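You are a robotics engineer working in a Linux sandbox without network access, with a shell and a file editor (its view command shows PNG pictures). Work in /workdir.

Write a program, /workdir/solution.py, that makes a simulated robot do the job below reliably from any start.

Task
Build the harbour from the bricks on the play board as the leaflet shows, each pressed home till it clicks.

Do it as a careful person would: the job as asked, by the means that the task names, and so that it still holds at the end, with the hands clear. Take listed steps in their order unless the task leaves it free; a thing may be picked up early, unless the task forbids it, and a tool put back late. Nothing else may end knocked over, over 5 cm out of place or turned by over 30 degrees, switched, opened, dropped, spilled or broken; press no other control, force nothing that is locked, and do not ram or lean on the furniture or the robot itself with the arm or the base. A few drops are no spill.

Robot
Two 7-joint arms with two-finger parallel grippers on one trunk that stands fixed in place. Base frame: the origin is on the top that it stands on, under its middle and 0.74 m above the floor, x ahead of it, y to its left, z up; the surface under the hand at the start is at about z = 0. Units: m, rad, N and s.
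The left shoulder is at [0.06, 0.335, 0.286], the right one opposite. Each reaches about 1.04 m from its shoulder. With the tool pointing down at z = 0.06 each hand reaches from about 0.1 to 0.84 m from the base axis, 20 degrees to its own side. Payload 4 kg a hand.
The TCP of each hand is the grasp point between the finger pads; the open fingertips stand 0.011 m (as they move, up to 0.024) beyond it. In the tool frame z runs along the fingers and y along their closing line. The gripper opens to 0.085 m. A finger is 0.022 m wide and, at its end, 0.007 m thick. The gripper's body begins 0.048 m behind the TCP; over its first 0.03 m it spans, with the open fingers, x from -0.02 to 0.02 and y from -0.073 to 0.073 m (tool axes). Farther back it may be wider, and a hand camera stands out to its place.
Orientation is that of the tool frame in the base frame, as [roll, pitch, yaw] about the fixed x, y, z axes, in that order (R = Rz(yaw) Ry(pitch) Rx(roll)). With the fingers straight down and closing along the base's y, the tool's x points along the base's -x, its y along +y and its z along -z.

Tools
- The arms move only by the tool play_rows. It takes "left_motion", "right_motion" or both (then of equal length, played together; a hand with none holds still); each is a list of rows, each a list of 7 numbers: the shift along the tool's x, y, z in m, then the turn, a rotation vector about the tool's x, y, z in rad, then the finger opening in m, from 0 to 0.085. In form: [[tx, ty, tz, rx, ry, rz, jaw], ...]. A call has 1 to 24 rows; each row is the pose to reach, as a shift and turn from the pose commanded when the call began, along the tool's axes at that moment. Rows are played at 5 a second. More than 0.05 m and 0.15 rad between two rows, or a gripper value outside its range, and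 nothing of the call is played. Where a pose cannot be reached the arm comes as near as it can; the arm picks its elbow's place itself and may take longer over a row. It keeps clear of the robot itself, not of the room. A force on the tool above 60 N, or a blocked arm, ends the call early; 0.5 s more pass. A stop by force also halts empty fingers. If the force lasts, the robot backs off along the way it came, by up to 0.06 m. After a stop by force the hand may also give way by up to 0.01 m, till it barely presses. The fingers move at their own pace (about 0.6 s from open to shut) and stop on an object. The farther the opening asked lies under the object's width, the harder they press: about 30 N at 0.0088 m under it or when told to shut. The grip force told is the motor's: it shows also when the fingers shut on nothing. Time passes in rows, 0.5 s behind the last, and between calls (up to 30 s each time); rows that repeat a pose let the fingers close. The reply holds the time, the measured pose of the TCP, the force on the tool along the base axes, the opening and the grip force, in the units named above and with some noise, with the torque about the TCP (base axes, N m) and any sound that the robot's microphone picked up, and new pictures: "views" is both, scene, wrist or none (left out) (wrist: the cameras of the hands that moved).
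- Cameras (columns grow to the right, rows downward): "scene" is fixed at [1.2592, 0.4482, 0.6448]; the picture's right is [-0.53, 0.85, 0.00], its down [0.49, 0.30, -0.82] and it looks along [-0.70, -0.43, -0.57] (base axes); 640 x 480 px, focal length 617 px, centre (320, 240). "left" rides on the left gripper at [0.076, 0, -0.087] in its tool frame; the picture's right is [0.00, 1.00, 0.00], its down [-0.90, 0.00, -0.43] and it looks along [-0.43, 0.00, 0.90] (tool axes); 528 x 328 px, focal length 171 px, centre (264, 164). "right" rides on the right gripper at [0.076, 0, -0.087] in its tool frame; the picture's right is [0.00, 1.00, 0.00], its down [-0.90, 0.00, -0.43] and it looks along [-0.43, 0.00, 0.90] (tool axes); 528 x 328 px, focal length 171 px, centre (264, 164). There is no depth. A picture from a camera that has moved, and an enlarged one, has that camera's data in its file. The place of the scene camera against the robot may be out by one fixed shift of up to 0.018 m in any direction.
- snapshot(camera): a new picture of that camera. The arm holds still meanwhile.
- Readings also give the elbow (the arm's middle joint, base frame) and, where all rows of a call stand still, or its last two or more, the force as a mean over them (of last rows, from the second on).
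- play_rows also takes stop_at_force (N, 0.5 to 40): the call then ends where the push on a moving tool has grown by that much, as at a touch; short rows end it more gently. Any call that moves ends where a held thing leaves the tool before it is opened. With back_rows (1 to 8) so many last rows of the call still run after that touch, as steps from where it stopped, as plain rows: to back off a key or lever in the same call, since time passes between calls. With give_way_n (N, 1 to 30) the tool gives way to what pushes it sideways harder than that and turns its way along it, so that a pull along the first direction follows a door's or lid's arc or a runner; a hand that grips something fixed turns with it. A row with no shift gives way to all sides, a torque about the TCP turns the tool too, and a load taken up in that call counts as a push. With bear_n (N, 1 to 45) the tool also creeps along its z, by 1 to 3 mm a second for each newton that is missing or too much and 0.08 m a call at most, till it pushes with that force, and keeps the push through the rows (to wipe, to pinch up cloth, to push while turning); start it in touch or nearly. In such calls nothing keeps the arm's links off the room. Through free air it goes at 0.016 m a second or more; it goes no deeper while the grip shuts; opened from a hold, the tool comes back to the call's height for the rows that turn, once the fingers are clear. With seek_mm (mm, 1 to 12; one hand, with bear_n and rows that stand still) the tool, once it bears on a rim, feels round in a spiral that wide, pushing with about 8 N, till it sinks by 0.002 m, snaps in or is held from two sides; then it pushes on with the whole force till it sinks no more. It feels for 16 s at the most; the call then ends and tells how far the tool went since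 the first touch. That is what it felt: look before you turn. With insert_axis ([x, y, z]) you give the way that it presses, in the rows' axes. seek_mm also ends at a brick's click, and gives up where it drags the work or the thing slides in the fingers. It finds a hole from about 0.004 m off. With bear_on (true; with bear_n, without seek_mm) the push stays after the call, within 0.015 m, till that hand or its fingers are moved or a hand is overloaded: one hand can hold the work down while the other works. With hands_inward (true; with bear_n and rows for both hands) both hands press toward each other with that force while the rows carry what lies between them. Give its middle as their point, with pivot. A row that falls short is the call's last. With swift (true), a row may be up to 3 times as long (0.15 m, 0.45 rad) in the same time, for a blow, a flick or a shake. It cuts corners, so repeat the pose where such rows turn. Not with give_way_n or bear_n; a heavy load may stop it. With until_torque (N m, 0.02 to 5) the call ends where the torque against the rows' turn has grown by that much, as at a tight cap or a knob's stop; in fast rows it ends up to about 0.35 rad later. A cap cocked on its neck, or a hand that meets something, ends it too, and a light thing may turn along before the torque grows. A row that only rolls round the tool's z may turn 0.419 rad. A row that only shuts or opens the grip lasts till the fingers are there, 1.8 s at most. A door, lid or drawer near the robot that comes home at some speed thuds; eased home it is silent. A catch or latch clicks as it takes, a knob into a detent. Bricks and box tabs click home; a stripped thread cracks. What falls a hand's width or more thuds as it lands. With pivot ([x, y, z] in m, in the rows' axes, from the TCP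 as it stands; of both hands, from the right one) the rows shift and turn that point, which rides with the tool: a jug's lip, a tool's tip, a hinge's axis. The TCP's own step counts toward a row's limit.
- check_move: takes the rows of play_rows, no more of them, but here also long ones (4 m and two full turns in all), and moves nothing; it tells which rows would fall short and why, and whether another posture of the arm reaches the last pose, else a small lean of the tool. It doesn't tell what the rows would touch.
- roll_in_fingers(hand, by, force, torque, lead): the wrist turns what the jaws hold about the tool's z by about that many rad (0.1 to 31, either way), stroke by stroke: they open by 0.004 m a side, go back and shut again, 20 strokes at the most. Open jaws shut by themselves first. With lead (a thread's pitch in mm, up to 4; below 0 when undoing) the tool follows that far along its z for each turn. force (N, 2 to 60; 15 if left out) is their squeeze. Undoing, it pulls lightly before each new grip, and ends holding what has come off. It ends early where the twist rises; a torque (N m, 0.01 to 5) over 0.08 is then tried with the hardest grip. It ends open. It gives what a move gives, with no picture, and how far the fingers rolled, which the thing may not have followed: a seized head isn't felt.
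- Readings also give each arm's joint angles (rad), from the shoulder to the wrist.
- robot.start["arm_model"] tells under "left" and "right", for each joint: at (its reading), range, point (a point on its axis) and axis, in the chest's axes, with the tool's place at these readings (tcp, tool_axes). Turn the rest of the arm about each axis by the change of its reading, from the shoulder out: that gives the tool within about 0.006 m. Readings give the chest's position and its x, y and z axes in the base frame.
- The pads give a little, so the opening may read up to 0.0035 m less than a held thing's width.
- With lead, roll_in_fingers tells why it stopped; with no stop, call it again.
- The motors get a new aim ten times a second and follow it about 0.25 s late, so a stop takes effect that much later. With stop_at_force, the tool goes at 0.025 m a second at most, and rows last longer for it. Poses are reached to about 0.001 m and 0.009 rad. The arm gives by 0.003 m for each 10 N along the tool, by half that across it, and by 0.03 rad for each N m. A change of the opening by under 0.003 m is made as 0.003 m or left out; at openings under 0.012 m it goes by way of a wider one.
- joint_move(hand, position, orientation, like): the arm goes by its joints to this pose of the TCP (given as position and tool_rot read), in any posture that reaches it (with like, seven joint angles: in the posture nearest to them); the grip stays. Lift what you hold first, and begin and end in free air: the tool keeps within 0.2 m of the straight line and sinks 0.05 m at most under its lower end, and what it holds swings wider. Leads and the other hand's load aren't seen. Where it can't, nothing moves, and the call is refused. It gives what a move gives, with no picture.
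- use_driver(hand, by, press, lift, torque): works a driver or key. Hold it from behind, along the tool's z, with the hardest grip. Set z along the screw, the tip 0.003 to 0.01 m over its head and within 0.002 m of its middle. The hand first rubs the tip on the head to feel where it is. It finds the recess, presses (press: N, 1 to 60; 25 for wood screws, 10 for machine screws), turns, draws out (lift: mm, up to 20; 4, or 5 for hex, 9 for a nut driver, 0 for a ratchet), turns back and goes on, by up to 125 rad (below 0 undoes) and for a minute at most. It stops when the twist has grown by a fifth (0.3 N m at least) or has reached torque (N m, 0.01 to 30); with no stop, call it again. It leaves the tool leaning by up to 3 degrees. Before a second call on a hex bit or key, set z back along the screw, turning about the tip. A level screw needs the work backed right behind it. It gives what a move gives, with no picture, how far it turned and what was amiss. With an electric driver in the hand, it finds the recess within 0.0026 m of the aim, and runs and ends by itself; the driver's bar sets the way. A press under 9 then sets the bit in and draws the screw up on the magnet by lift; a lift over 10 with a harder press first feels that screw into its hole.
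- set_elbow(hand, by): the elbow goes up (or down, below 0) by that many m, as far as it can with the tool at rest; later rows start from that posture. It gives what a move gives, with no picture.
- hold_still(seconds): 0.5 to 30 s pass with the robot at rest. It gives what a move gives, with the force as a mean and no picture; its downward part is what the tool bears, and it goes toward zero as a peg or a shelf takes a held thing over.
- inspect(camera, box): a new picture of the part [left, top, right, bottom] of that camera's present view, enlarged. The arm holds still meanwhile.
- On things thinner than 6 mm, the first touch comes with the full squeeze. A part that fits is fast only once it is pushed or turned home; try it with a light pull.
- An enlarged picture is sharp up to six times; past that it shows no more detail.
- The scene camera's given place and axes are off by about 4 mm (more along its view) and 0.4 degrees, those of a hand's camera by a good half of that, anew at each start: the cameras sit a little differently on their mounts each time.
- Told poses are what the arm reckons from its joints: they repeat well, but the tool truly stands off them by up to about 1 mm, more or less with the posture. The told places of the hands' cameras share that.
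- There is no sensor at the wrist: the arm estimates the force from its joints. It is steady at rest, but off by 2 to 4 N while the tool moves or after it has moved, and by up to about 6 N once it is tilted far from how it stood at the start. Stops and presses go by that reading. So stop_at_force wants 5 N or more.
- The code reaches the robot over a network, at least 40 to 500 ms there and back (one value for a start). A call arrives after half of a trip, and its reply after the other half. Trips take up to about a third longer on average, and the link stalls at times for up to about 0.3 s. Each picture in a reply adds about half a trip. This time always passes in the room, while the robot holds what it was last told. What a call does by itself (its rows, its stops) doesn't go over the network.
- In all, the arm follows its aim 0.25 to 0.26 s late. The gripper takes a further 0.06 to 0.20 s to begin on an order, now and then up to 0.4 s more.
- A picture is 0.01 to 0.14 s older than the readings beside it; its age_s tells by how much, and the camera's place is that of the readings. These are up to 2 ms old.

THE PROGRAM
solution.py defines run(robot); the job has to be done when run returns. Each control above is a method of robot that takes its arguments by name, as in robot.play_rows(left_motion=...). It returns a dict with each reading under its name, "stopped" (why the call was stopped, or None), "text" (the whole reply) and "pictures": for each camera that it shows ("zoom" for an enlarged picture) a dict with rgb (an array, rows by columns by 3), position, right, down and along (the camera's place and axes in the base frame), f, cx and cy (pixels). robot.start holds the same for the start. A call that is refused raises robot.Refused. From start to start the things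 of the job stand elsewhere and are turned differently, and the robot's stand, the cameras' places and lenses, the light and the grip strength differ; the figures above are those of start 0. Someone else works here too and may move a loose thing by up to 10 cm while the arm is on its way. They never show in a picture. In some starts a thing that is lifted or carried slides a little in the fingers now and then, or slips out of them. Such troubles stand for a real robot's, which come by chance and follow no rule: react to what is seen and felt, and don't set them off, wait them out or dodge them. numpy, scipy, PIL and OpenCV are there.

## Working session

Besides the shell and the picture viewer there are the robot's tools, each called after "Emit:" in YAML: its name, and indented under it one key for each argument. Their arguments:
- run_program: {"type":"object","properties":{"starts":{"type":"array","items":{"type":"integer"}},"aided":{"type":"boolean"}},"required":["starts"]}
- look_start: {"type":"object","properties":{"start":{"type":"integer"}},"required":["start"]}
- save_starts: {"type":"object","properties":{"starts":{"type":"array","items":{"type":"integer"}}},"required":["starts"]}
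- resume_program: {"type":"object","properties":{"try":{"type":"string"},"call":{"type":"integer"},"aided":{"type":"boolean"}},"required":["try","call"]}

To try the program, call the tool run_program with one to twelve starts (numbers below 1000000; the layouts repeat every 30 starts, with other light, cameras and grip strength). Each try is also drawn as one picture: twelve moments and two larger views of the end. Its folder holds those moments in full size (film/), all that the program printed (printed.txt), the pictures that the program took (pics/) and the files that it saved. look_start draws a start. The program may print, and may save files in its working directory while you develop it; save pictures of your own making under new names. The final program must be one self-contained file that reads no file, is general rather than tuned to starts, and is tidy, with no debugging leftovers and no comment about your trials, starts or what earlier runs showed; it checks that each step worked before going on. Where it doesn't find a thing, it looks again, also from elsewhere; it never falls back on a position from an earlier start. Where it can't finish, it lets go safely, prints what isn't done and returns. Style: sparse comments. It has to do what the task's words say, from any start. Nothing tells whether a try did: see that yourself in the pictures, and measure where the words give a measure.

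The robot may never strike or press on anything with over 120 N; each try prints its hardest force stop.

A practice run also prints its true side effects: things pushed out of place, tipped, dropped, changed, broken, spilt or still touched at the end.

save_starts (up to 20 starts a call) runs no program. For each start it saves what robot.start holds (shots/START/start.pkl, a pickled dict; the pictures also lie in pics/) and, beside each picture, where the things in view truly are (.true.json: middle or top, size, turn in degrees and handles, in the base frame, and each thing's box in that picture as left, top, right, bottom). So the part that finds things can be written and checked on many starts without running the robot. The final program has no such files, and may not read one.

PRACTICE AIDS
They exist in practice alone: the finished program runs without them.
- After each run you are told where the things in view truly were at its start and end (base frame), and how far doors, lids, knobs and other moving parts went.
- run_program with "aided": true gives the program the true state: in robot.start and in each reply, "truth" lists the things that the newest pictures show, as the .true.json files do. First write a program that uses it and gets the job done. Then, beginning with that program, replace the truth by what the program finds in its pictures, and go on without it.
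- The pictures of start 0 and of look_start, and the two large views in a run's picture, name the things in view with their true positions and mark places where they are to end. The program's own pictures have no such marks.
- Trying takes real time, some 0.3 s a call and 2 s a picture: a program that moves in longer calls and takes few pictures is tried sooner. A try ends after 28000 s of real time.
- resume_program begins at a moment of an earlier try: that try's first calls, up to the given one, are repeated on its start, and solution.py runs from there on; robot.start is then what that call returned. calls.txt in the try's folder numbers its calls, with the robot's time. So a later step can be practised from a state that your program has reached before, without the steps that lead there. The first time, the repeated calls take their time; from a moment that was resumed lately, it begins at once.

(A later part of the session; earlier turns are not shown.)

```bash
cd /workdir; cat src/f_job.py | head -520
```

```text
# ---------------------------------------------------------------- keeping track of the workplace

class Impasse(Exception):
    """The job cannot be finished."""


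@lru_cache(None)
def harbour(built):
    """The plate with these bricks on it."""
    return assembly([('base', np.eye(4))] + [(seat.shape, seat.pose) for seat in built])


class Workplace:
    """What is known of the board, the plate and the bricks, and how the hands get about among them."""

    def __init__(self, robot):
        self.link = Link(robot)
        self.hands = [Hand(self.link, name) for name in ('left', 'right')]
        self.board = self.plate = self.held = self.last_seen = None
        self.seats, self.built, self.loose, self.letdowns = seats(), [], [], []
        self.surveyed = self.plate_known = self.lost = False
        self.afield = 0.0

    def to_do(self):
        return [seat for seat in self.seats if seat not in self.built]

    def standing(self):
        return [seat.moved(self.plate) for seat in self.built]

    def base(self):
        return [] if self.plate is None else [hull_of('base').moved(self.plate)]

    def fixtures(self, hand):
        """The surroundings, both shoulders, and the parked hand with all that lies behind it."""
        parked = next(h for h in self.hands if h is not hand).rest[:3, 3]
        away = frame(turn(np.arctan2(*(parked - self.board.point(0, 0))[1::-1]) * Z), parked)
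        return surroundings(self.board) + [column(h.shoulder, 0.06, 0, 0.34) for h in self.hands] + [
            Solid(apply(away, box((-0.1, 1), (-1, 1), (-0.15, 1))))]

    def spaces(self, without=()):
        things = self.base() + [brick.hull for brick in self.standing() + self.loose if brick not in without]
        return {hand: Space(self.board, things, self.fixtures(hand)) for hand in self.hands}

    def park(self, hand):
        if apart(hand.pose, hand.rest) > 0.02:
            self.travel(hand, hand.rest)
        if hand.wound_up:
            hand.unwind()

    def bring(self, hand, goal, opening=None):
        """Takes a hand to a pose in free air, after parking the other."""
        for other in self.hands:
            if other is not hand or hand.wound_up and not self.held:
                self.park(other)
        self.travel(hand, goal, opening)

    def travel(self, hand, goal, opening=None):
        load = self.held.load if self.held and self.held.hand is hand else None
        hand.jaw = hand.jaw if opening is None else opening
        body, idle = hand_body(max(hand.opening, hand.jaw), load), hand.force
        for _ in range(2):
            arrived = hand.follow(route(hand, goal, self.spaces()[hand], body, load is not None))
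            if not arrived or np.linalg.norm(hand.force) > max(14, np.linalg.norm(idle)):
                self.plate_known = False
                if lean(goal) > 25 * DEG:
                    hand.shunned.append(goal)
                raise Mishap(f'the {hand.name} hand was stopped on its way')
            if apart(hand.pose, goal) < 4 * MM:
                return
            note('short', hand.name, (hand.pose - goal)[:3, 3] / MM, round(apart(hand.pose, goal) / MM), hand.joints, np.array(hand.posture(goal)))  #D
        if apart(hand.pose, goal) > 12 * MM:
            hand.shunned.append(goal)
            hand.unwind()
            raise Mishap(f'the {hand.name} hand fell short')

    def look(self, hand, point=None, radius=None):
        view = hand.picture(point, radius)
        view.hide(hand.fingers())
        if self.held and self.held.hand is hand:
            view.hide([self.held.load.moved(hand.pose)], 2 * MM / view.pixel_size(hand.pose[:3, 3]))
        bare = self.board.mask(view)
        for solid in self.base() + [brick.hull for brick in self.standing() + self.loose]:
            if view.pixel_size(solid.corners).min() > 0:
                bare &= 1 - view.mask_of(solid.corners, 2)
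        hand.gain = view.balance(bare, hand.gain)
        return view

    def blockers(self, brick):
        return [b.body for b in self.standing() + self.loose if 5 * MM < np.linalg.norm(b.centre - brick.centre) < 0.12]

    def study(self, view, covered=()):
        """Confirms or forgets the loose bricks that a sharp picture shows whole, and adds new ones."""
        doubtful = []
        for brick in list(self.loose):
            if view.pixel_size(brick.centre) > 0.8 * MM or not view.shows(brick.hull.corners).all():
                continue
            blockers = self.blockers(brick)
            fit = settle(view, brick.shape, brick.pose, self.board, blockers)
            if fit.share < 0.6:
                continue
            colour, filled = colour_of(view, brick.shape, fit.pose, blockers)
            brick.pose, brick.support = fit.pose, fit.support * (colour == brick.colour and fills(fit, filled))
            if brick.support < 0.66:
                self.loose.remove(brick)
                doubtful += [brick] if brick.support > 0.45 else []
                note('doubt', brick, brick.centre, round(fit.support, 2), colour, round(filled, 2))  #D
        supports = self.base() + [brick.hull for brick in self.standing()]
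        found = new_bricks(view, self.board, self.standing() + self.loose, supports, self.afield, covered)
        # The leaflet's pictures look like bricks.
        found = [b for b in found if all(solid.distance(b.centre) > 0 for solid in surroundings(self.board))]
        for brick in doubtful:
            rivals = [b for b in found if b.hull.distance(brick.centre) < 0 or brick.hull.distance(b.centre) < 0]
            if all(b.support < brick.support + (0.03 if b.kind == brick.kind else -0.02) for b in rivals):
                found = [b for b in found if b not in rivals] + [brick]
        self.loose += found
        note('found', [f'{b} {b.centre.round(3)} t{tilt(b.pose) / DEG:.0f} s{b.support:.2f}' for b in found]) if found else 0  #D

    def scan(self, hand, point, radius, covered=()):
        """Takes an overview and enlarges every spot in it that is not accounted for."""
        overview, seen = self.look(hand, point, radius), []
        for brick in list(self.loose):
            if overview.shows(brick.hull.corners).all():
                colour, filled = colour_of(overview, brick.shape, brick.pose, self.blockers(brick))
                if colour and filled < 0.25:
                    self.loose.remove(brick)
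                    note('gone', brick, brick.centre)  #D
        while len(seen) < 16:
            strays = blobs(overview, self.board, self.standing() + self.loose, self.afield, covered)
            spots = [p for p in (overview.at_height(middle(blob), 20 * MM) for _, blob in strays)
                     if np.linalg.norm(p - point) < 1.6 * radius and all(np.linalg.norm(p - q) > 0.025 for q in seen)]
            if not spots:
                break
            seen.append(min(spots, key=lambda p: np.linalg.norm(p - point)))
            self.study(self.look(hand, seen[-1], 0.07), covered)

    def overlook(self, point, height, turned=0.0):
        """Brings the nearer hand above a point, or the one that holds a brick."""
        hand = self.held.hand if self.held else min(self.hands, key=lambda h: np.linalg.norm(h.shoulder - point))
        yaw = np.arctan2(*(point - hand.shoulder)[1::-1]) + turned
        goal = frame(pointing_down(yaw), (*point[:2], height))
        if self.held:
            goal = shifted(goal, -0.05 * goal[:3, 0])
        self.bring(hand, hand.within_reach(goal, 0.695), None if self.held else WIDE_OPEN)
        return hand

    def track_plate(self, hand, view, point):
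        """Corrects the plate's pose from a close picture; False if the picture does not bear it out."""
        blockers = [brick.body for brick in self.loose if np.linalg.norm(brick.centre - point) < 0.15]
        point = np.array([*point[:2], BOARD_TOP + THIN])
        fit = fit_plate(view, harbour(tuple(self.built)), self.plate, point, blockers)
        note('plate', round(fit.support, 2), round(fit.length, 2), (inverse(self.plate) @ fit.pose)[:3, 3] / MM)  #D
        self.plate_known = fit.support > 0.48
        if self.plate_known:
            self.plate = fit.pose
        if fit.support > 0.75:
            hand.trim(fit.pose[2, 3] - BOARD_TOP)
        return self.plate_known

    def plate_in_place(self, hand):
        """Whether the hand's wide view shows the plate's edges where they were; its studs alone look alike."""
        wide = self.look(hand)
        wide.hide([brick.hull for brick in self.standing() + self.loose if wide.pixel_size(brick.centre) > 0], 3)
        mismatch = plate_mismatch(wide, self.plate)
        note('mismatch', round(mismatch * 1e4, 1)) if mismatch > 0.5e-4 else 0  #D
        self.plate_known = mismatch < 1.2e-4
        return self.plate_known

    def inspect_plate(self, turned):
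        """Looks down at the plate for its pose and for bricks that lie on it; False if it is not clearly seen."""
        hand, model = self.overlook(self.plate[:3, 3], 0.24, turned), harbour(tuple(self.built))
        rough = plate_by_colour(self.look(hand), self.plate[:3, 3], heading(self.plate))
        if rough is None:
            return False
        view = self.look(hand, rough[:3, 3], 0.12)
        blockers = [brick.body for brick in self.loose if np.linalg.norm(brick.centre - rough[:3, 3]) < 0.17]
        fit = locate_plate(view, model, (self.plate, rough), blockers)
        note('review', round(fit.support, 2), (inverse(self.plate) @ fit.pose)[:3, 3] / MM, (inverse(fit.pose) @ rough)[:3, 3] / MM)  #D
        if fit.support < 0.5:
            self.plate = self.plate if self.built else rough
            return False
        self.plate, self.plate_known = fit.pose, True
        note('covered', len(covered_studs(view, model, self.plate)))  #D
        self.scan(hand, self.plate[:3, 3], 0.12, covered_studs(view, model, self.plate))
        return True

    def review_plate(self):
        if not any(map(self.inspect_plate, (0, 1.2, -1.2))):
            raise Mishap('the base plate is not clearly seen')

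    def find_board(self):
        for attempt in range(3):
            for name in ('scene', 'left', 'right'):
                self.board = board_in_scene(View.of(self.link.call('snapshot', camera=name)['pictures'][name]))
                if self.board:
                    return
            for hand in self.hands:
                hand.glide(shifted(hand.rest, (0.1 * attempt, 0, 0.03)), 0.04, stop_at_force=15)
        raise Mishap('the play board is not in sight')

    def choose_rests(self):
        """Lets each hand wait as far out to its side as the board's ends allow."""
        for hand in self.hands:
            for T in map(hand.drawn_in, np.arange(0, 80, 15) * DEG):
                if abs((inverse(self.board.pose) @ T)[1, 3]) < self.board.half[1] - 0.03:
                    hand.rest = T

    def survey(self):
        """Looks over the whole board from above each half of it."""
        self.find_board()
        self.choose_rests()
        sides, centre = (0.21, -0.21), self.board.point(0, 0)
        views = [self.look(self.overlook(self.board.point(-0.01, side), 0.36)) for side in sides]
        self.board = board_in_views(views, self.board)
        plates = [T for T in (plate_by_colour(view, centre, 0) for view in views) if T is not None]
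        if not plates:
            raise Mishap('the base plate is not in sight')
        self.plate, self.last_seen = plates[-1], centre
        for side in sides[::-1]:
            self.scan(self.overlook(self.board.point(-0.01, side), 0.36), self.board.point(0, side), 0.2)
        self.surveyed = True

    def tries_at(self, brick):
        return sum(np.linalg.norm(brick.centre - spot) < 0.02 for spot in self.letdowns)

    def candidates(self, seat):
        """The loose bricks for a seat, but for those that have twice been gone for in vain."""
        return [brick for brick in self.loose if brick.kind == seat.kind and self.tries_at(brick) < 2]

    def search(self, seat):
        """Looks for a brick from one place after another; after a loss, for all of its kind."""
        wanted = sum(other.kind == seat.kind for other in self.to_do()) if self.lost else 1
        places = [self.board.point(0, y) for y in np.linspace(-0.33, 0.33, 5)]
        places.sort(key=lambda p: np.linalg.norm(p - self.last_seen))
        views = ((0.24, 0, 0), (0.2, 1.4, 0), (0.2, -1.4, 0.09), (0.36, 0, 0.2))
        for (height, turned, afield), point in product(views, [self.last_seen] + places + [None]):
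            if len(self.candidates(seat)) >= wanted:
                break
            self.afield = afield
            if point is None:
                self.inspect_plate(turned + 1.2 * (turned <= 0))
            else:
                self.scan(self.overlook(point, height, turned), point, 0.15 + afield)
        self.lost = False
        if not self.candidates(seat):
            if not self.letdowns:
                raise Impasse(f'no {seat} is in sight')
            self.letdowns = []


# ---------------------------------------------------------------- building

POISE = 6.5 * MM


class Builder(Workplace):

    def __init__(self, robot):
        super().__init__(robot)
        self.site = None

    def effort(self, plate, limit=np.inf):
        """How hard the harbour is to build with the plate in this pose."""
        bricks, total = [seat.moved(plate) for seat in self.built + self.to_do()], 0
        if min(self.board.inset(brick.body.corners).min() for brick in bricks[len(self.built):]) < -4 * MM:
            return np.inf
        for k in reversed(range(len(self.built), len(bricks))):
            things, costs = [hull_of('base').moved(plate)] + [brick.hull for brick in bricks[:k]], []
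            for hand in self.hands:
                space = Space(self.board, things, self.fixtures(hand))
                costs.append(min(seating(hand, bricks[k], hold, 2 * PITCH, space)[0]
                                 for hold in square_holds(bricks[k].shape)))
            total += min(costs) + min(max(costs), 5) / 2 + (np.inf if min(costs) > 4.5 else 0)
            if total >= limit:
                return np.inf
        return total

    def lying_by(self, plate, margin):
        """The loose bricks within a margin of the plate, were it in this pose."""
        base = hull_of('base').moved(plate)
        return [b for b in self.loose if base.distance(b.body.corners * (1, 1, 0) + 12 * MM * Z).min() < margin]

    def choose_site(self):
        """Which way round to build, and the least shift of the plate that brings every seat within reach."""
        ways = [self.plate] + [self.plate @ frame(turn(np.pi * Z))] * (not self.built)
        inward = unit((self.board.point(-0.1, 0) - self.plate[:3, 3]) * (1, 1, 0))
        best, limit = None, np.inf
        for length in np.arange(0, 0.16, 0.015):
            for angle in (0, 0.4, -0.4, 0.8, -0.8) if length else (0,):
                shift = length * turn(angle * Z) @ inward
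                for way in ways:
                    toll = 300 * length + 8 * (length > 0) + 4 * len(self.lying_by(shifted(way, shift), 5 * MM))
                    cost = toll + self.effort(shifted(way, shift), limit - toll) if toll < limit else np.inf
                    if cost < limit:
                        best, limit = (way, shift), cost
        if best is None:
            raise Mishap('there is no place for the plate within reach')
        note('site', best[1], round(limit, 1))  #D
        return best

    def prepare_plate(self):
        self.plate, shift = self.choose_site()
        if shift.any():
            self.drag_plate(shift + 6 * MM * unit(shift))
        else:
            self.site = self.plate

    def drag_plate(self, shift):
        """Slides the plate over the board with the open fingertips on its studs."""
        goal = shifted(self.plate, shift)
        for brick in self.lying_by(goal, 3 * MM):
            self.clear_away(brick, [hull_of('base').moved(goal)])
        ways = []
        for (hand, space), ahead, yaw in product(self.spaces().items(), (0.015, 0.035), np.arange(12) * 30 * DEG):
            T = frame(pointing_down(yaw), self.plate[:3, 3] + ahead * unit(shift))
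            T = shifted(T, (THIN + STUD_HEIGHT + fingertip(WIDE_OPEN) + 6 * MM) * Z)
            cost = sum(hand.strain(P) + space.crowding(hand_body(WIDE_OPEN), P) for P in (T, shifted(T, shift)))
            ways.append((cost + abs(T[:3, 1] @ unit(shift)) + 20 * ahead, hand, T))
        cost, hand, T = min(ways, key=lambda way: way[0])
        if cost == np.inf:
            raise Mishap('the base plate is out of reach')
        self.bring(hand, hand.within_reach(shifted(T, 0.06 * Z)), WIDE_OPEN)
        if not self.plate_in_place(hand):
            return
        self.plate_known = False
        hand.glide(T)
        hand.glide(shifted(T, -9.5 * MM * Z), 1.5 * MM, stop_at_force=8)
        note('drag', hand.pose[:3, 3], hand.force)  #D
        hand.glide(shifted(hand.pose, shift), 8 * MM)
        hand.glide(shifted(hand.pose, 0.03 * Z))
        self.plate = goal

    def standoff(self, hand, T, by, body):
        """A pose some way back from T, along the tool if there is room for that."""
        space = self.spaces()[hand]
        ways = [hand.within_reach(P) for way in (by, 0.04) for P in (backed(T, way), shifted(T, way * Z))]
        return max(ways, key=lambda P: min(space.gaps(body, P)[1][0], 5 * MM) - 4 * MM * (hand.strain(P) == np.inf))

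    def take(self, grasp):
        """Picks a brick up; False if things are not as they were, so that it has to be planned for anew."""
        hand, brick, body = grasp.hand, grasp.brick, hand_body(grasp.opening)
        planned, others, self.last_seen = brick.pose, set(self.loose), brick.centre
        self.bring(hand, self.standoff(hand, grasp.tool, 0.085, body), grasp.opening)
        self.study(self.look(hand, brick.centre, 0.07))
        if brick not in self.loose:
            self.letdowns.append(brick.centre)
            hand.shunned.append(grasp.tool)
            self.scan(hand, brick.centre, 0.14)
            return False
        room = self.spaces([brick])[hand].crowding(body, grasp.tool)
        if apart(brick.pose, planned) > 8 * MM or room == np.inf or grasp.cost > 5 and others - set(self.loose):
            return False
        self.travel(hand, self.standoff(hand, grasp.tool, 0.04, body))
        view, blockers = self.look(hand, brick.centre, brick.model.radius + 0.015), self.blockers(brick)
        fit = settle(view, brick.shape, brick.pose, self.board, blockers)
        note('close', brick, round(fit.support, 2), round(fit.share, 2), (fit.pose - brick.pose)[:3, 3] / MM, f't{tilt(fit.pose) / DEG:.0f}')  #D
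        self.letdowns.append(brick.centre)
        hand.shunned.append(grasp.tool)
        if fit.support < 0.45 or colour_of(view, brick.shape, fit.pose, blockers)[0] != brick.colour:
            self.loose.remove(brick)
            return False
        brick.pose = fit.pose
        above = backed(grasp.tool, 0.028)
        arrived = hand.play(line(hand.pose, above, 0.005) + line(above, grasp.tool, 0.005), stop_at_force=9)
        if not arrived and apart(hand.pose, grasp.tool) > 3 * MM:
            hand.glide(above)
            raise Mishap(f'a finger met something beside the {brick}')
        note('at grasp', (inverse(grasp.tool) @ hand.pose)[:3, 3] / MM, hand.force)  #D
        hand.set_jaw(0.0)
        self.loose.remove(brick)
        self.held = grasp
        note('gripped', round(hand.opening / MM, 1), round(grasp.width / MM, 1), hand.force)  #D
        if not grasp.secure:
            raise Mishap(f'the fingers did not close on the {brick}')
        if not hand.glide(hand.within_reach(shifted(backed(hand.pose, 0.015), 0.02 * Z)), 0.012):
            raise Mishap(f'the {brick} was not lifted')
        self.check_hold(self.look(hand, apply(hand.pose @ inverse(grasp.hold), brick.model.centre), 0.045))
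        self.letdowns.pop()
        hand.shunned.pop()
        return True

    def check_hold(self, view):
        grasp = self.held
        hand = grasp.hand
        if not grasp.secure:
            raise Mishap(f'the {grasp.brick} has slipped out')
        fit = fit_held(view, grasp.brick.shape, hand.pose, grasp.hold, hand.fingers())
        change = grasp.hold @ inverse(hand.pose) @ fit.pose  #D
        note('held', round(fit.support, 2), change[:3, 3] / MM, rotvec(change) / DEG)  #D
        if fit.support < 0.45:
            self.set_down()
            raise Mishap(f'the {grasp.brick} is not seen in the fingers')
        grasp.hold = inverse(fit.pose) @ hand.pose

    def let_go(self, extra):
        hand = self.held.hand
        hand.set_jaw(min(hand.opening + extra, WIDE_OPEN))
        self.held = None

    def set_down(self, seat=None, keep_off=()):
        """Puts the held brick on a free part of the board."""
        grasp = self.held
        hand, brick = grasp.hand, grasp.brick
        for _ in range(3):
            rest = plan_rest(grasp, seat, self.spaces(), self.board, keep_off)
            if rest is None:
                raise Mishap(f'there is no room to put the {brick} down')
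            T, brick.pose = rest
            self.travel(hand, hand.within_reach(shifted(T, 0.05 * Z)))
            view = self.look(hand, brick.centre, 0.07)
            self.study(view)
            if self.spaces()[hand].gaps(hand_body(grasp.width, grasp.load), T)[0][0] > 3 * MM:
                break
        if hand.glide(shifted(T, 8 * MM * Z), 0.01):
            hand.glide(shifted(T, -0.5 * MM * Z), 2 * MM, stop_at_force=6)
        if apart(hand.pose, T) > 12 * MM:
            hand.shunned.append(T)
            raise Mishap(f'the {brick} was not put down')
        note('set down', brick, brick.centre, hand.force)  #D
        self.let_go(10 * MM)
        self.loose.append(brick)
        hand.glide(hand.within_reach(backed(hand.pose, 0.045)), 0.012)

    def clear_away(self, brick, keep_off):
        grasp = plan_grasp(brick, None, self.spaces([brick])) if brick in self.loose else None
        if grasp and self.take(grasp):
            self.set_down(None, keep_off)
        return grasp is not None

    def sight_seat(self, seat):
        """Measures the held brick and the harbour in one picture; gives the tool's pose with the brick home."""
        point = apply(self.plate, seat.centre)
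        view = self.look(self.held.hand, point + 12 * MM * Z, 0.055)
        self.check_hold(view)
        return self.tool_at(seat) if self.track_plate(self.held.hand, view, point) else None

    def tool_at(self, seat):
        grasp = self.held
        ways = [self.plate @ seat.pose @ frame(turn(quarters * np.pi / 2 * Z)) @ grasp.hold
                for quarters in range(0, 4, SHAPES[seat.shape][3])]
        return min(ways, key=lambda T: np.linalg.norm(rotvec(inverse(T) @ grasp.hand.pose)))

    def aside(self, seat):
        """A small shift away from the neighbours in the same course."""
        course = [other for other in self.built if abs(other.pose[2, 3] - seat.pose[2, 3]) < MM]
        beside = [unit((seat.centre - other.centre) * X) for other in course
                  if other.body.distance(seat.body.corners).min() < 2 * MM]
        return self.plate[:3, :3] @ sum(beside, np.zeros(3)) * 2.5 * MM

    def place(self, seat):
        """One try to bring the held brick onto its seat; False if this hold does not allow that."""
        grasp = self.held
        hand = grasp.hand
        T = seating(hand, seat.moved(self.plate), grasp.hold, grasp.width, self.spaces()[hand])[1]
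        if T is None or self.in_the_way(seat):
            return False
        self.travel(hand, shifted(T, HOVER * Z))
        goal = self.sight_seat(seat) if self.plate_in_place(hand) else None
        if goal is not None and apart(goal, T) < 8 * MM:
            self.insert(seat, goal)
        return True

    def insert(self, seat, goal):
        hand = self.held.hand
        above, low = (shifted(goal, self.aside(seat) + height * Z) for height in (HOVER - 6 * MM, 9 * MM))
        arrived = hand.play(line(hand.pose, above, 0.004) + line(above, low, 0.004) + [low], stop_at_force=9)
        for attempt, nudge in enumerate(((0, 0), (0, 0), (0.7, 0), (-0.7, 0), (0, 0.7), (0, -0.7)) * arrived):
            goal = self.sight_seat(seat)
            if goal is None or apart(goal, hand.pose) > 14 * MM:
                break
            goal = shifted(goal, goal[:3, :2] @ nudge * MM)
            poised = shifted(goal, POISE * Z)
            for _ in range(3):
                hand.glide(poised)
                note('poised', (hand.pose - poised)[:3, 3] / MM, rotvec(inverse(poised) @ hand.pose) / DEG)  #D
                if np.linalg.norm((hand.pose - poised)[:2, 3]) < 0.6 * MM:
                    break
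            if hand.press(goal, 38, attempt % 3 == 2) or self.started(seat, goal):
                self.let_go(7 * MM)
                hand.glide(hand.within_reach(shifted(hand.pose, 0.048 * Z)), 0.012)
                self.finish(hand, seat)
                return
            hand.glide(shifted(goal, 9 * MM * Z), 3 * MM)
        self.back_out(hand)
        raise Mishap(f'the {seat} does not go onto its seat')

    def back_out(self, hand):
        """Lifts the held brick off the harbour, but leaves it there if the plate comes along."""
        low = hand.pose
        hand.glide(shifted(low, 0.025 * Z), 5 * MM)
        if not self.plate_in_place(hand):
            hand.glide(low, 5 * MM, stop_at_force=9)
            if self.plate_in_place(hand):
                self.let_go(7 * MM)
                self.lost, self.last_seen = True, low[:3, 3]
        self.plate_known = False

    def started(self, seat, goal):
        """Whether the held brick, though it has not clicked, sits on its studs and only needs a harder push."""
        hand = self.held.hand
        goal = self.sight_seat(seat) if (hand.pose - goal)[2, 3] < 4.3 * MM else None
        note('no click', None if goal is None else (hand.pose - goal)[:3, 3] / MM)  #D
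        if goal is None:
            return False
        off = (hand.pose - goal)[:3, 3]
        return off[2] < 2.5 * MM or off[2] < 4 * MM and np.linalg.norm(off[:2]) < 0.9 * MM

    def finish(self, hand, seat):
        """Makes sure that a brick which was let go is on its seat and home."""
        self.last_seen = apply(self.plate, seat.centre)
        for tamped in range(4):
            proud = self.standing_proud(hand, seat)
            if proud is None:
                hand = self.overlook(self.last_seen, seat.centre[2] + 0.16)
                proud = self.standing_proud(hand, seat)
            if proud is None:
                break
            if proud < 2.2 * MM and self.link.snapped > len(self.built) or proud < 1.2 * MM and tamped > 1:
                self.built.append(seat)
```

```bash
cd /workdir; sed -n 520,720p src/f_job.py
```

```text
                self.built.append(seat)
                return
            hand = self.tamp(seat)
        self.plate_known, self.lost = False, True
        raise Mishap(f'the {seat} is not home on its seat')

    def make_fast(self):
        """After a brick was heard to pop loose, presses the topmost ones home again."""
        for seat in self.built[::-1]:
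            studs = apply(seat.pose, seat.model.studs + 2 * MM * Z)
            covered = any(other.body.distance(studs).min() < 0 for other in self.built)
            if self.link.snapped < len(self.built) and not covered:
                self.last_seen = apply(self.plate, seat.centre)
                if self.standing_proud(self.overlook(self.last_seen, seat.centre[2] + 0.16), seat) is not None:
                    self.tamp(seat)
                elif self.plate_known:
                    self.built.remove(seat)
                    self.plate_known, self.lost = False, True
                    break
                else:
                    return
        self.link.snapped = len(self.built)

    def standing_proud(self, hand, seat):
        """How far a brick stands above its seat, or None if it is not there."""
        point = apply(self.plate, seat.centre)
        view = self.look(hand, point, 0.06)
        crop = view.crop(point, seat.model.radius + 12 * MM, 0.3 * MM)
        view.hide([seat.moved(self.plate).hull], 3 * MM / view.pixel_size(point))
        if not self.track_plate(hand, view, point):
            return None
        brick = seat.moved(self.plate)
        prior = spread([0.5 * MM, 0.5 * MM, 3 * MM], [0.03, 0.03, 0.01], brick.pose)
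        blockers = self.blockers(brick)
        fit = max((refine([crop], brick.model, shifted(brick.pose, lift * Z), prior, (4, 3, 2, 2, 1.5, 1.5), blockers)
                   for lift in (0, 3 * MM)), key=lambda f: f.support)
        off = apply(inverse(brick.pose) @ fit.pose, brick.model.centre) - brick.model.centre
        note('seated', round(fit.support, 2), off / MM, rotvec(inverse(brick.pose) @ fit.pose) / DEG)  #D
        right = colour_of(crop, seat.shape, fit.pose, blockers)[0] == seat.colour
        return off[2] if right and fit.support > 0.4 and np.linalg.norm(off[:2]) < 2 * MM else None

    def tamp(self, seat):
        """Presses on a brick's studs with the shut fingertips; gives the hand that did it."""
        brick, opening, spaces = seat.moved(self.plate), 9 * MM, self.spaces()
        top = apply(brick.pose, brick.model.studs.mean(0) + (STUD_HEIGHT + fingertip(opening)) * Z)
        ways = [(hand, frame(pointing_down(heading(brick.pose) + k * np.pi / 2), top))
                for hand in self.hands for k in ((0, 2) if seat.shape == 'slope' else range(4))]
        costs = [hand.strain(T) + spaces[hand].crowding(hand_body(opening), shifted(T, 8 * MM * Z))
                 + abs(hand.spin_to(T)) / 3 + 5 * np.linalg.norm((hand.pose - T)[:3, 3]) for hand, T in ways]
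        if min(costs) == np.inf:
            raise Mishap(f'the {seat} is out of reach')
        hand, T = ways[np.argmin(costs)]
        self.bring(hand, hand.within_reach(shifted(T, 0.03 * Z)), opening)
        hand.glide(shifted(T, 8 * MM * Z), 4 * MM, stop_at_force=9)
        note('tamp', seat)  #D
        hand.press(T, 52, True)
        hand.glide(shifted(hand.pose, 0.02 * Z), 0.01)
        hand.jaw = 0.045
        hand.glide(hand.within_reach(shifted(hand.pose, 0.02 * Z)), 0.01)
        return hand

    def in_the_way(self, seat):
        """The loose bricks that lie on the plate or where the fingers have to go at this seat."""
        brick, base = seat.moved(self.plate), self.base()[0]
        room = Solid(apply(brick.pose, box((-0.016, 0.016), (-0.038, 0.038), (0, 0.1))))
        return [b for b in self.loose if room.distance(b.hull.corners).min() < 0
                or base.distance(b.centre * (1, 1, 0) + 12 * MM * Z) < 0]

    def perched(self, seat):
        """A loose brick that lies right on its seat and has not been tried there, or None."""
        target = seat.moved(self.plate)
        for brick in self.candidates(seat):
            off = brick.centre - target.centre
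            skew = wrap(4 / SHAPES[seat.shape][3] * (heading(brick.pose) - heading(target.pose)))
            if (np.linalg.norm(off * (1, 1, 0.3)) < 2.5 * MM and max(tilt(brick.pose), abs(skew)) < 10 * DEG
                    and not self.tries_at(brick)):
                return brick
        return None

    def best_grasp(self, bricks, target):
        best, limit = None, np.inf
        for brick in sorted(bricks, key=lambda b: -b.support):
            doubt = 40 * max(0, 0.62 - brick.support)
            grasp = plan_grasp(brick, target, self.spaces([brick]), limit - doubt)
            if grasp:
                best, limit = grasp, grasp.cost + doubt
        return best

    def make_room(self, brick, target, limit):
        """Moves a neighbour that hinders a grasp cheaper than the limit; False if there is none to move."""
        grasp = plan_grasp(brick, target, self.spaces(self.loose), limit)
        if grasp is None:
            return False
        body, fixtures = hand_body(grasp.opening), self.fixtures(grasp.hand)
        return any(self.clear_away(other, [brick.hull]) for other in list(self.loose) if other is not brick
                   and Space(self.board, [other.hull], fixtures).gaps(body, grasp.tool)[0][0] < 4 * MM)

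    def fetch(self, seat):
        """Takes up a brick for the seat, or first moves one that is in the way."""
        target, blocking = seat.moved(self.plate), self.in_the_way(seat)
        bricks = [brick for brick in blocking if brick in self.candidates(seat)] or self.candidates(seat)
        if any(self.clear_away(brick, [target.hull]) for brick in blocking if brick not in bricks):
            return
        grasp = self.best_grasp(bricks, target)
        brick, cost = (grasp.brick, grasp.cost) if grasp else (max(bricks, key=lambda b: b.support), np.inf)
        if cost > 1.5 * STAGING and self.make_room(brick, target, cost - 1.3 * STAGING):
            return
        if grasp is None:
            self.loose.remove(brick)
            self.letdowns.append(brick.centre)
            self.last_seen = brick.centre
            raise Mishap(f'the {brick} cannot be gripped')
        note('plan', grasp.hand.name, brick, brick.centre, f'cost {cost:.1f} lean {lean(grasp.tool) / DEG:.0f} hold {lean(grasp.hold) / DEG:.0f}', grasp.hold[:3, 3] / MM)  #D
        self.take(grasp)

    def supply(self, seat):
        """Goes for the next brick, wherever it is."""
        if self.lost or not self.candidates(seat):
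            self.search(seat)
        elif brick := self.perched(seat):
            self.loose.remove(brick)
            self.letdowns.append(brick.centre)
            self.finish(self.overlook(brick.centre, brick.centre[2] + 0.16), seat)
        else:
            self.fetch(seat)

    def advance(self):
        """Does the next thing that the job needs."""
        if not self.surveyed:
            self.survey()
        elif not self.plate_known:
            self.review_plate()
        elif self.held:
            seat = self.to_do()[0]
            if self.held.brick.kind != seat.kind:
                self.set_down()
            elif not self.place(seat):
                self.set_down(seat.moved(self.plate))
        elif self.link.snapped < len(self.built):
            self.make_fast()
        elif self.site is None or apart(self.plate, self.site) > 0.015:
            self.prepare_plate()
        else:
            self.supply(self.to_do()[0])

    def recover(self):
        """Lifts the hands, and notes a brick that has been lost."""
        if self.held:
            hand = self.held.hand
            hand.set_jaw(0.0)
            if not self.held.secure:
                self.lost, self.last_seen = True, hand.pose[:3, 3]
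                self.plate_known &= np.linalg.norm((self.last_seen - self.plate[:3, 3])[:2]) > 0.2
                self.let_go(0.045 if hand.opening < 0.01 else 12 * MM)
        for hand in self.hands:
            if hand.pose[2, 3] < 0.2:
                hand.glide(hand.within_reach(shifted(hand.pose, 0.05 * Z)), 0.012)
            if abs(hand.joints[2]) > 1.4 and not self.held:
                hand.unwind()

    def build(self):
        for hand in self.hands:
            if not hand.calibrate():
                hand.glide(shifted(hand.pose, 0.04 * Z))
                hand.calibrate()
        tries = most = 0
        while self.to_do() or self.link.snapped < len(self.built):
            tries += 1
            if tries > 45:
                raise Impasse('too many tries have failed')
            try:
                self.advance()
            except (Mishap, cv2.error, np.linalg.LinAlgError) as mishap:
                print(f'{mishap}; trying again')
                self.recover()
            if len(self.built) > most:
                tries, most, self.letdowns, self.afield = 0, len(self.built), [], 0.0
                self.link.snapped = min(self.link.snapped, most)
                for hand in self.hands:
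                    hand.shunned.clear()
                note('=== built', most, self.built[-1], self.link.snapped)  #D

    def withdraw(self):
        """Puts down what is held and takes the hands clear."""
        if self.held:
            with suppress(Mishap):
                self.set_down()
        for hand in self.hands if self.board else ():
            with suppress(Mishap):
                self.travel(hand, hand.rest, WIDE_OPEN)


def run(robot):
    builder = Builder(robot)
    try:
        builder.build()
    except (Impasse, Mishap) as trouble:
        print(f'Stopped: {trouble}.')
    builder.withdraw()
    missing = ', '.join(map(str, builder.to_do()))
    print(f'Not set: {missing}.' if missing else 'The harbour is built.')
```

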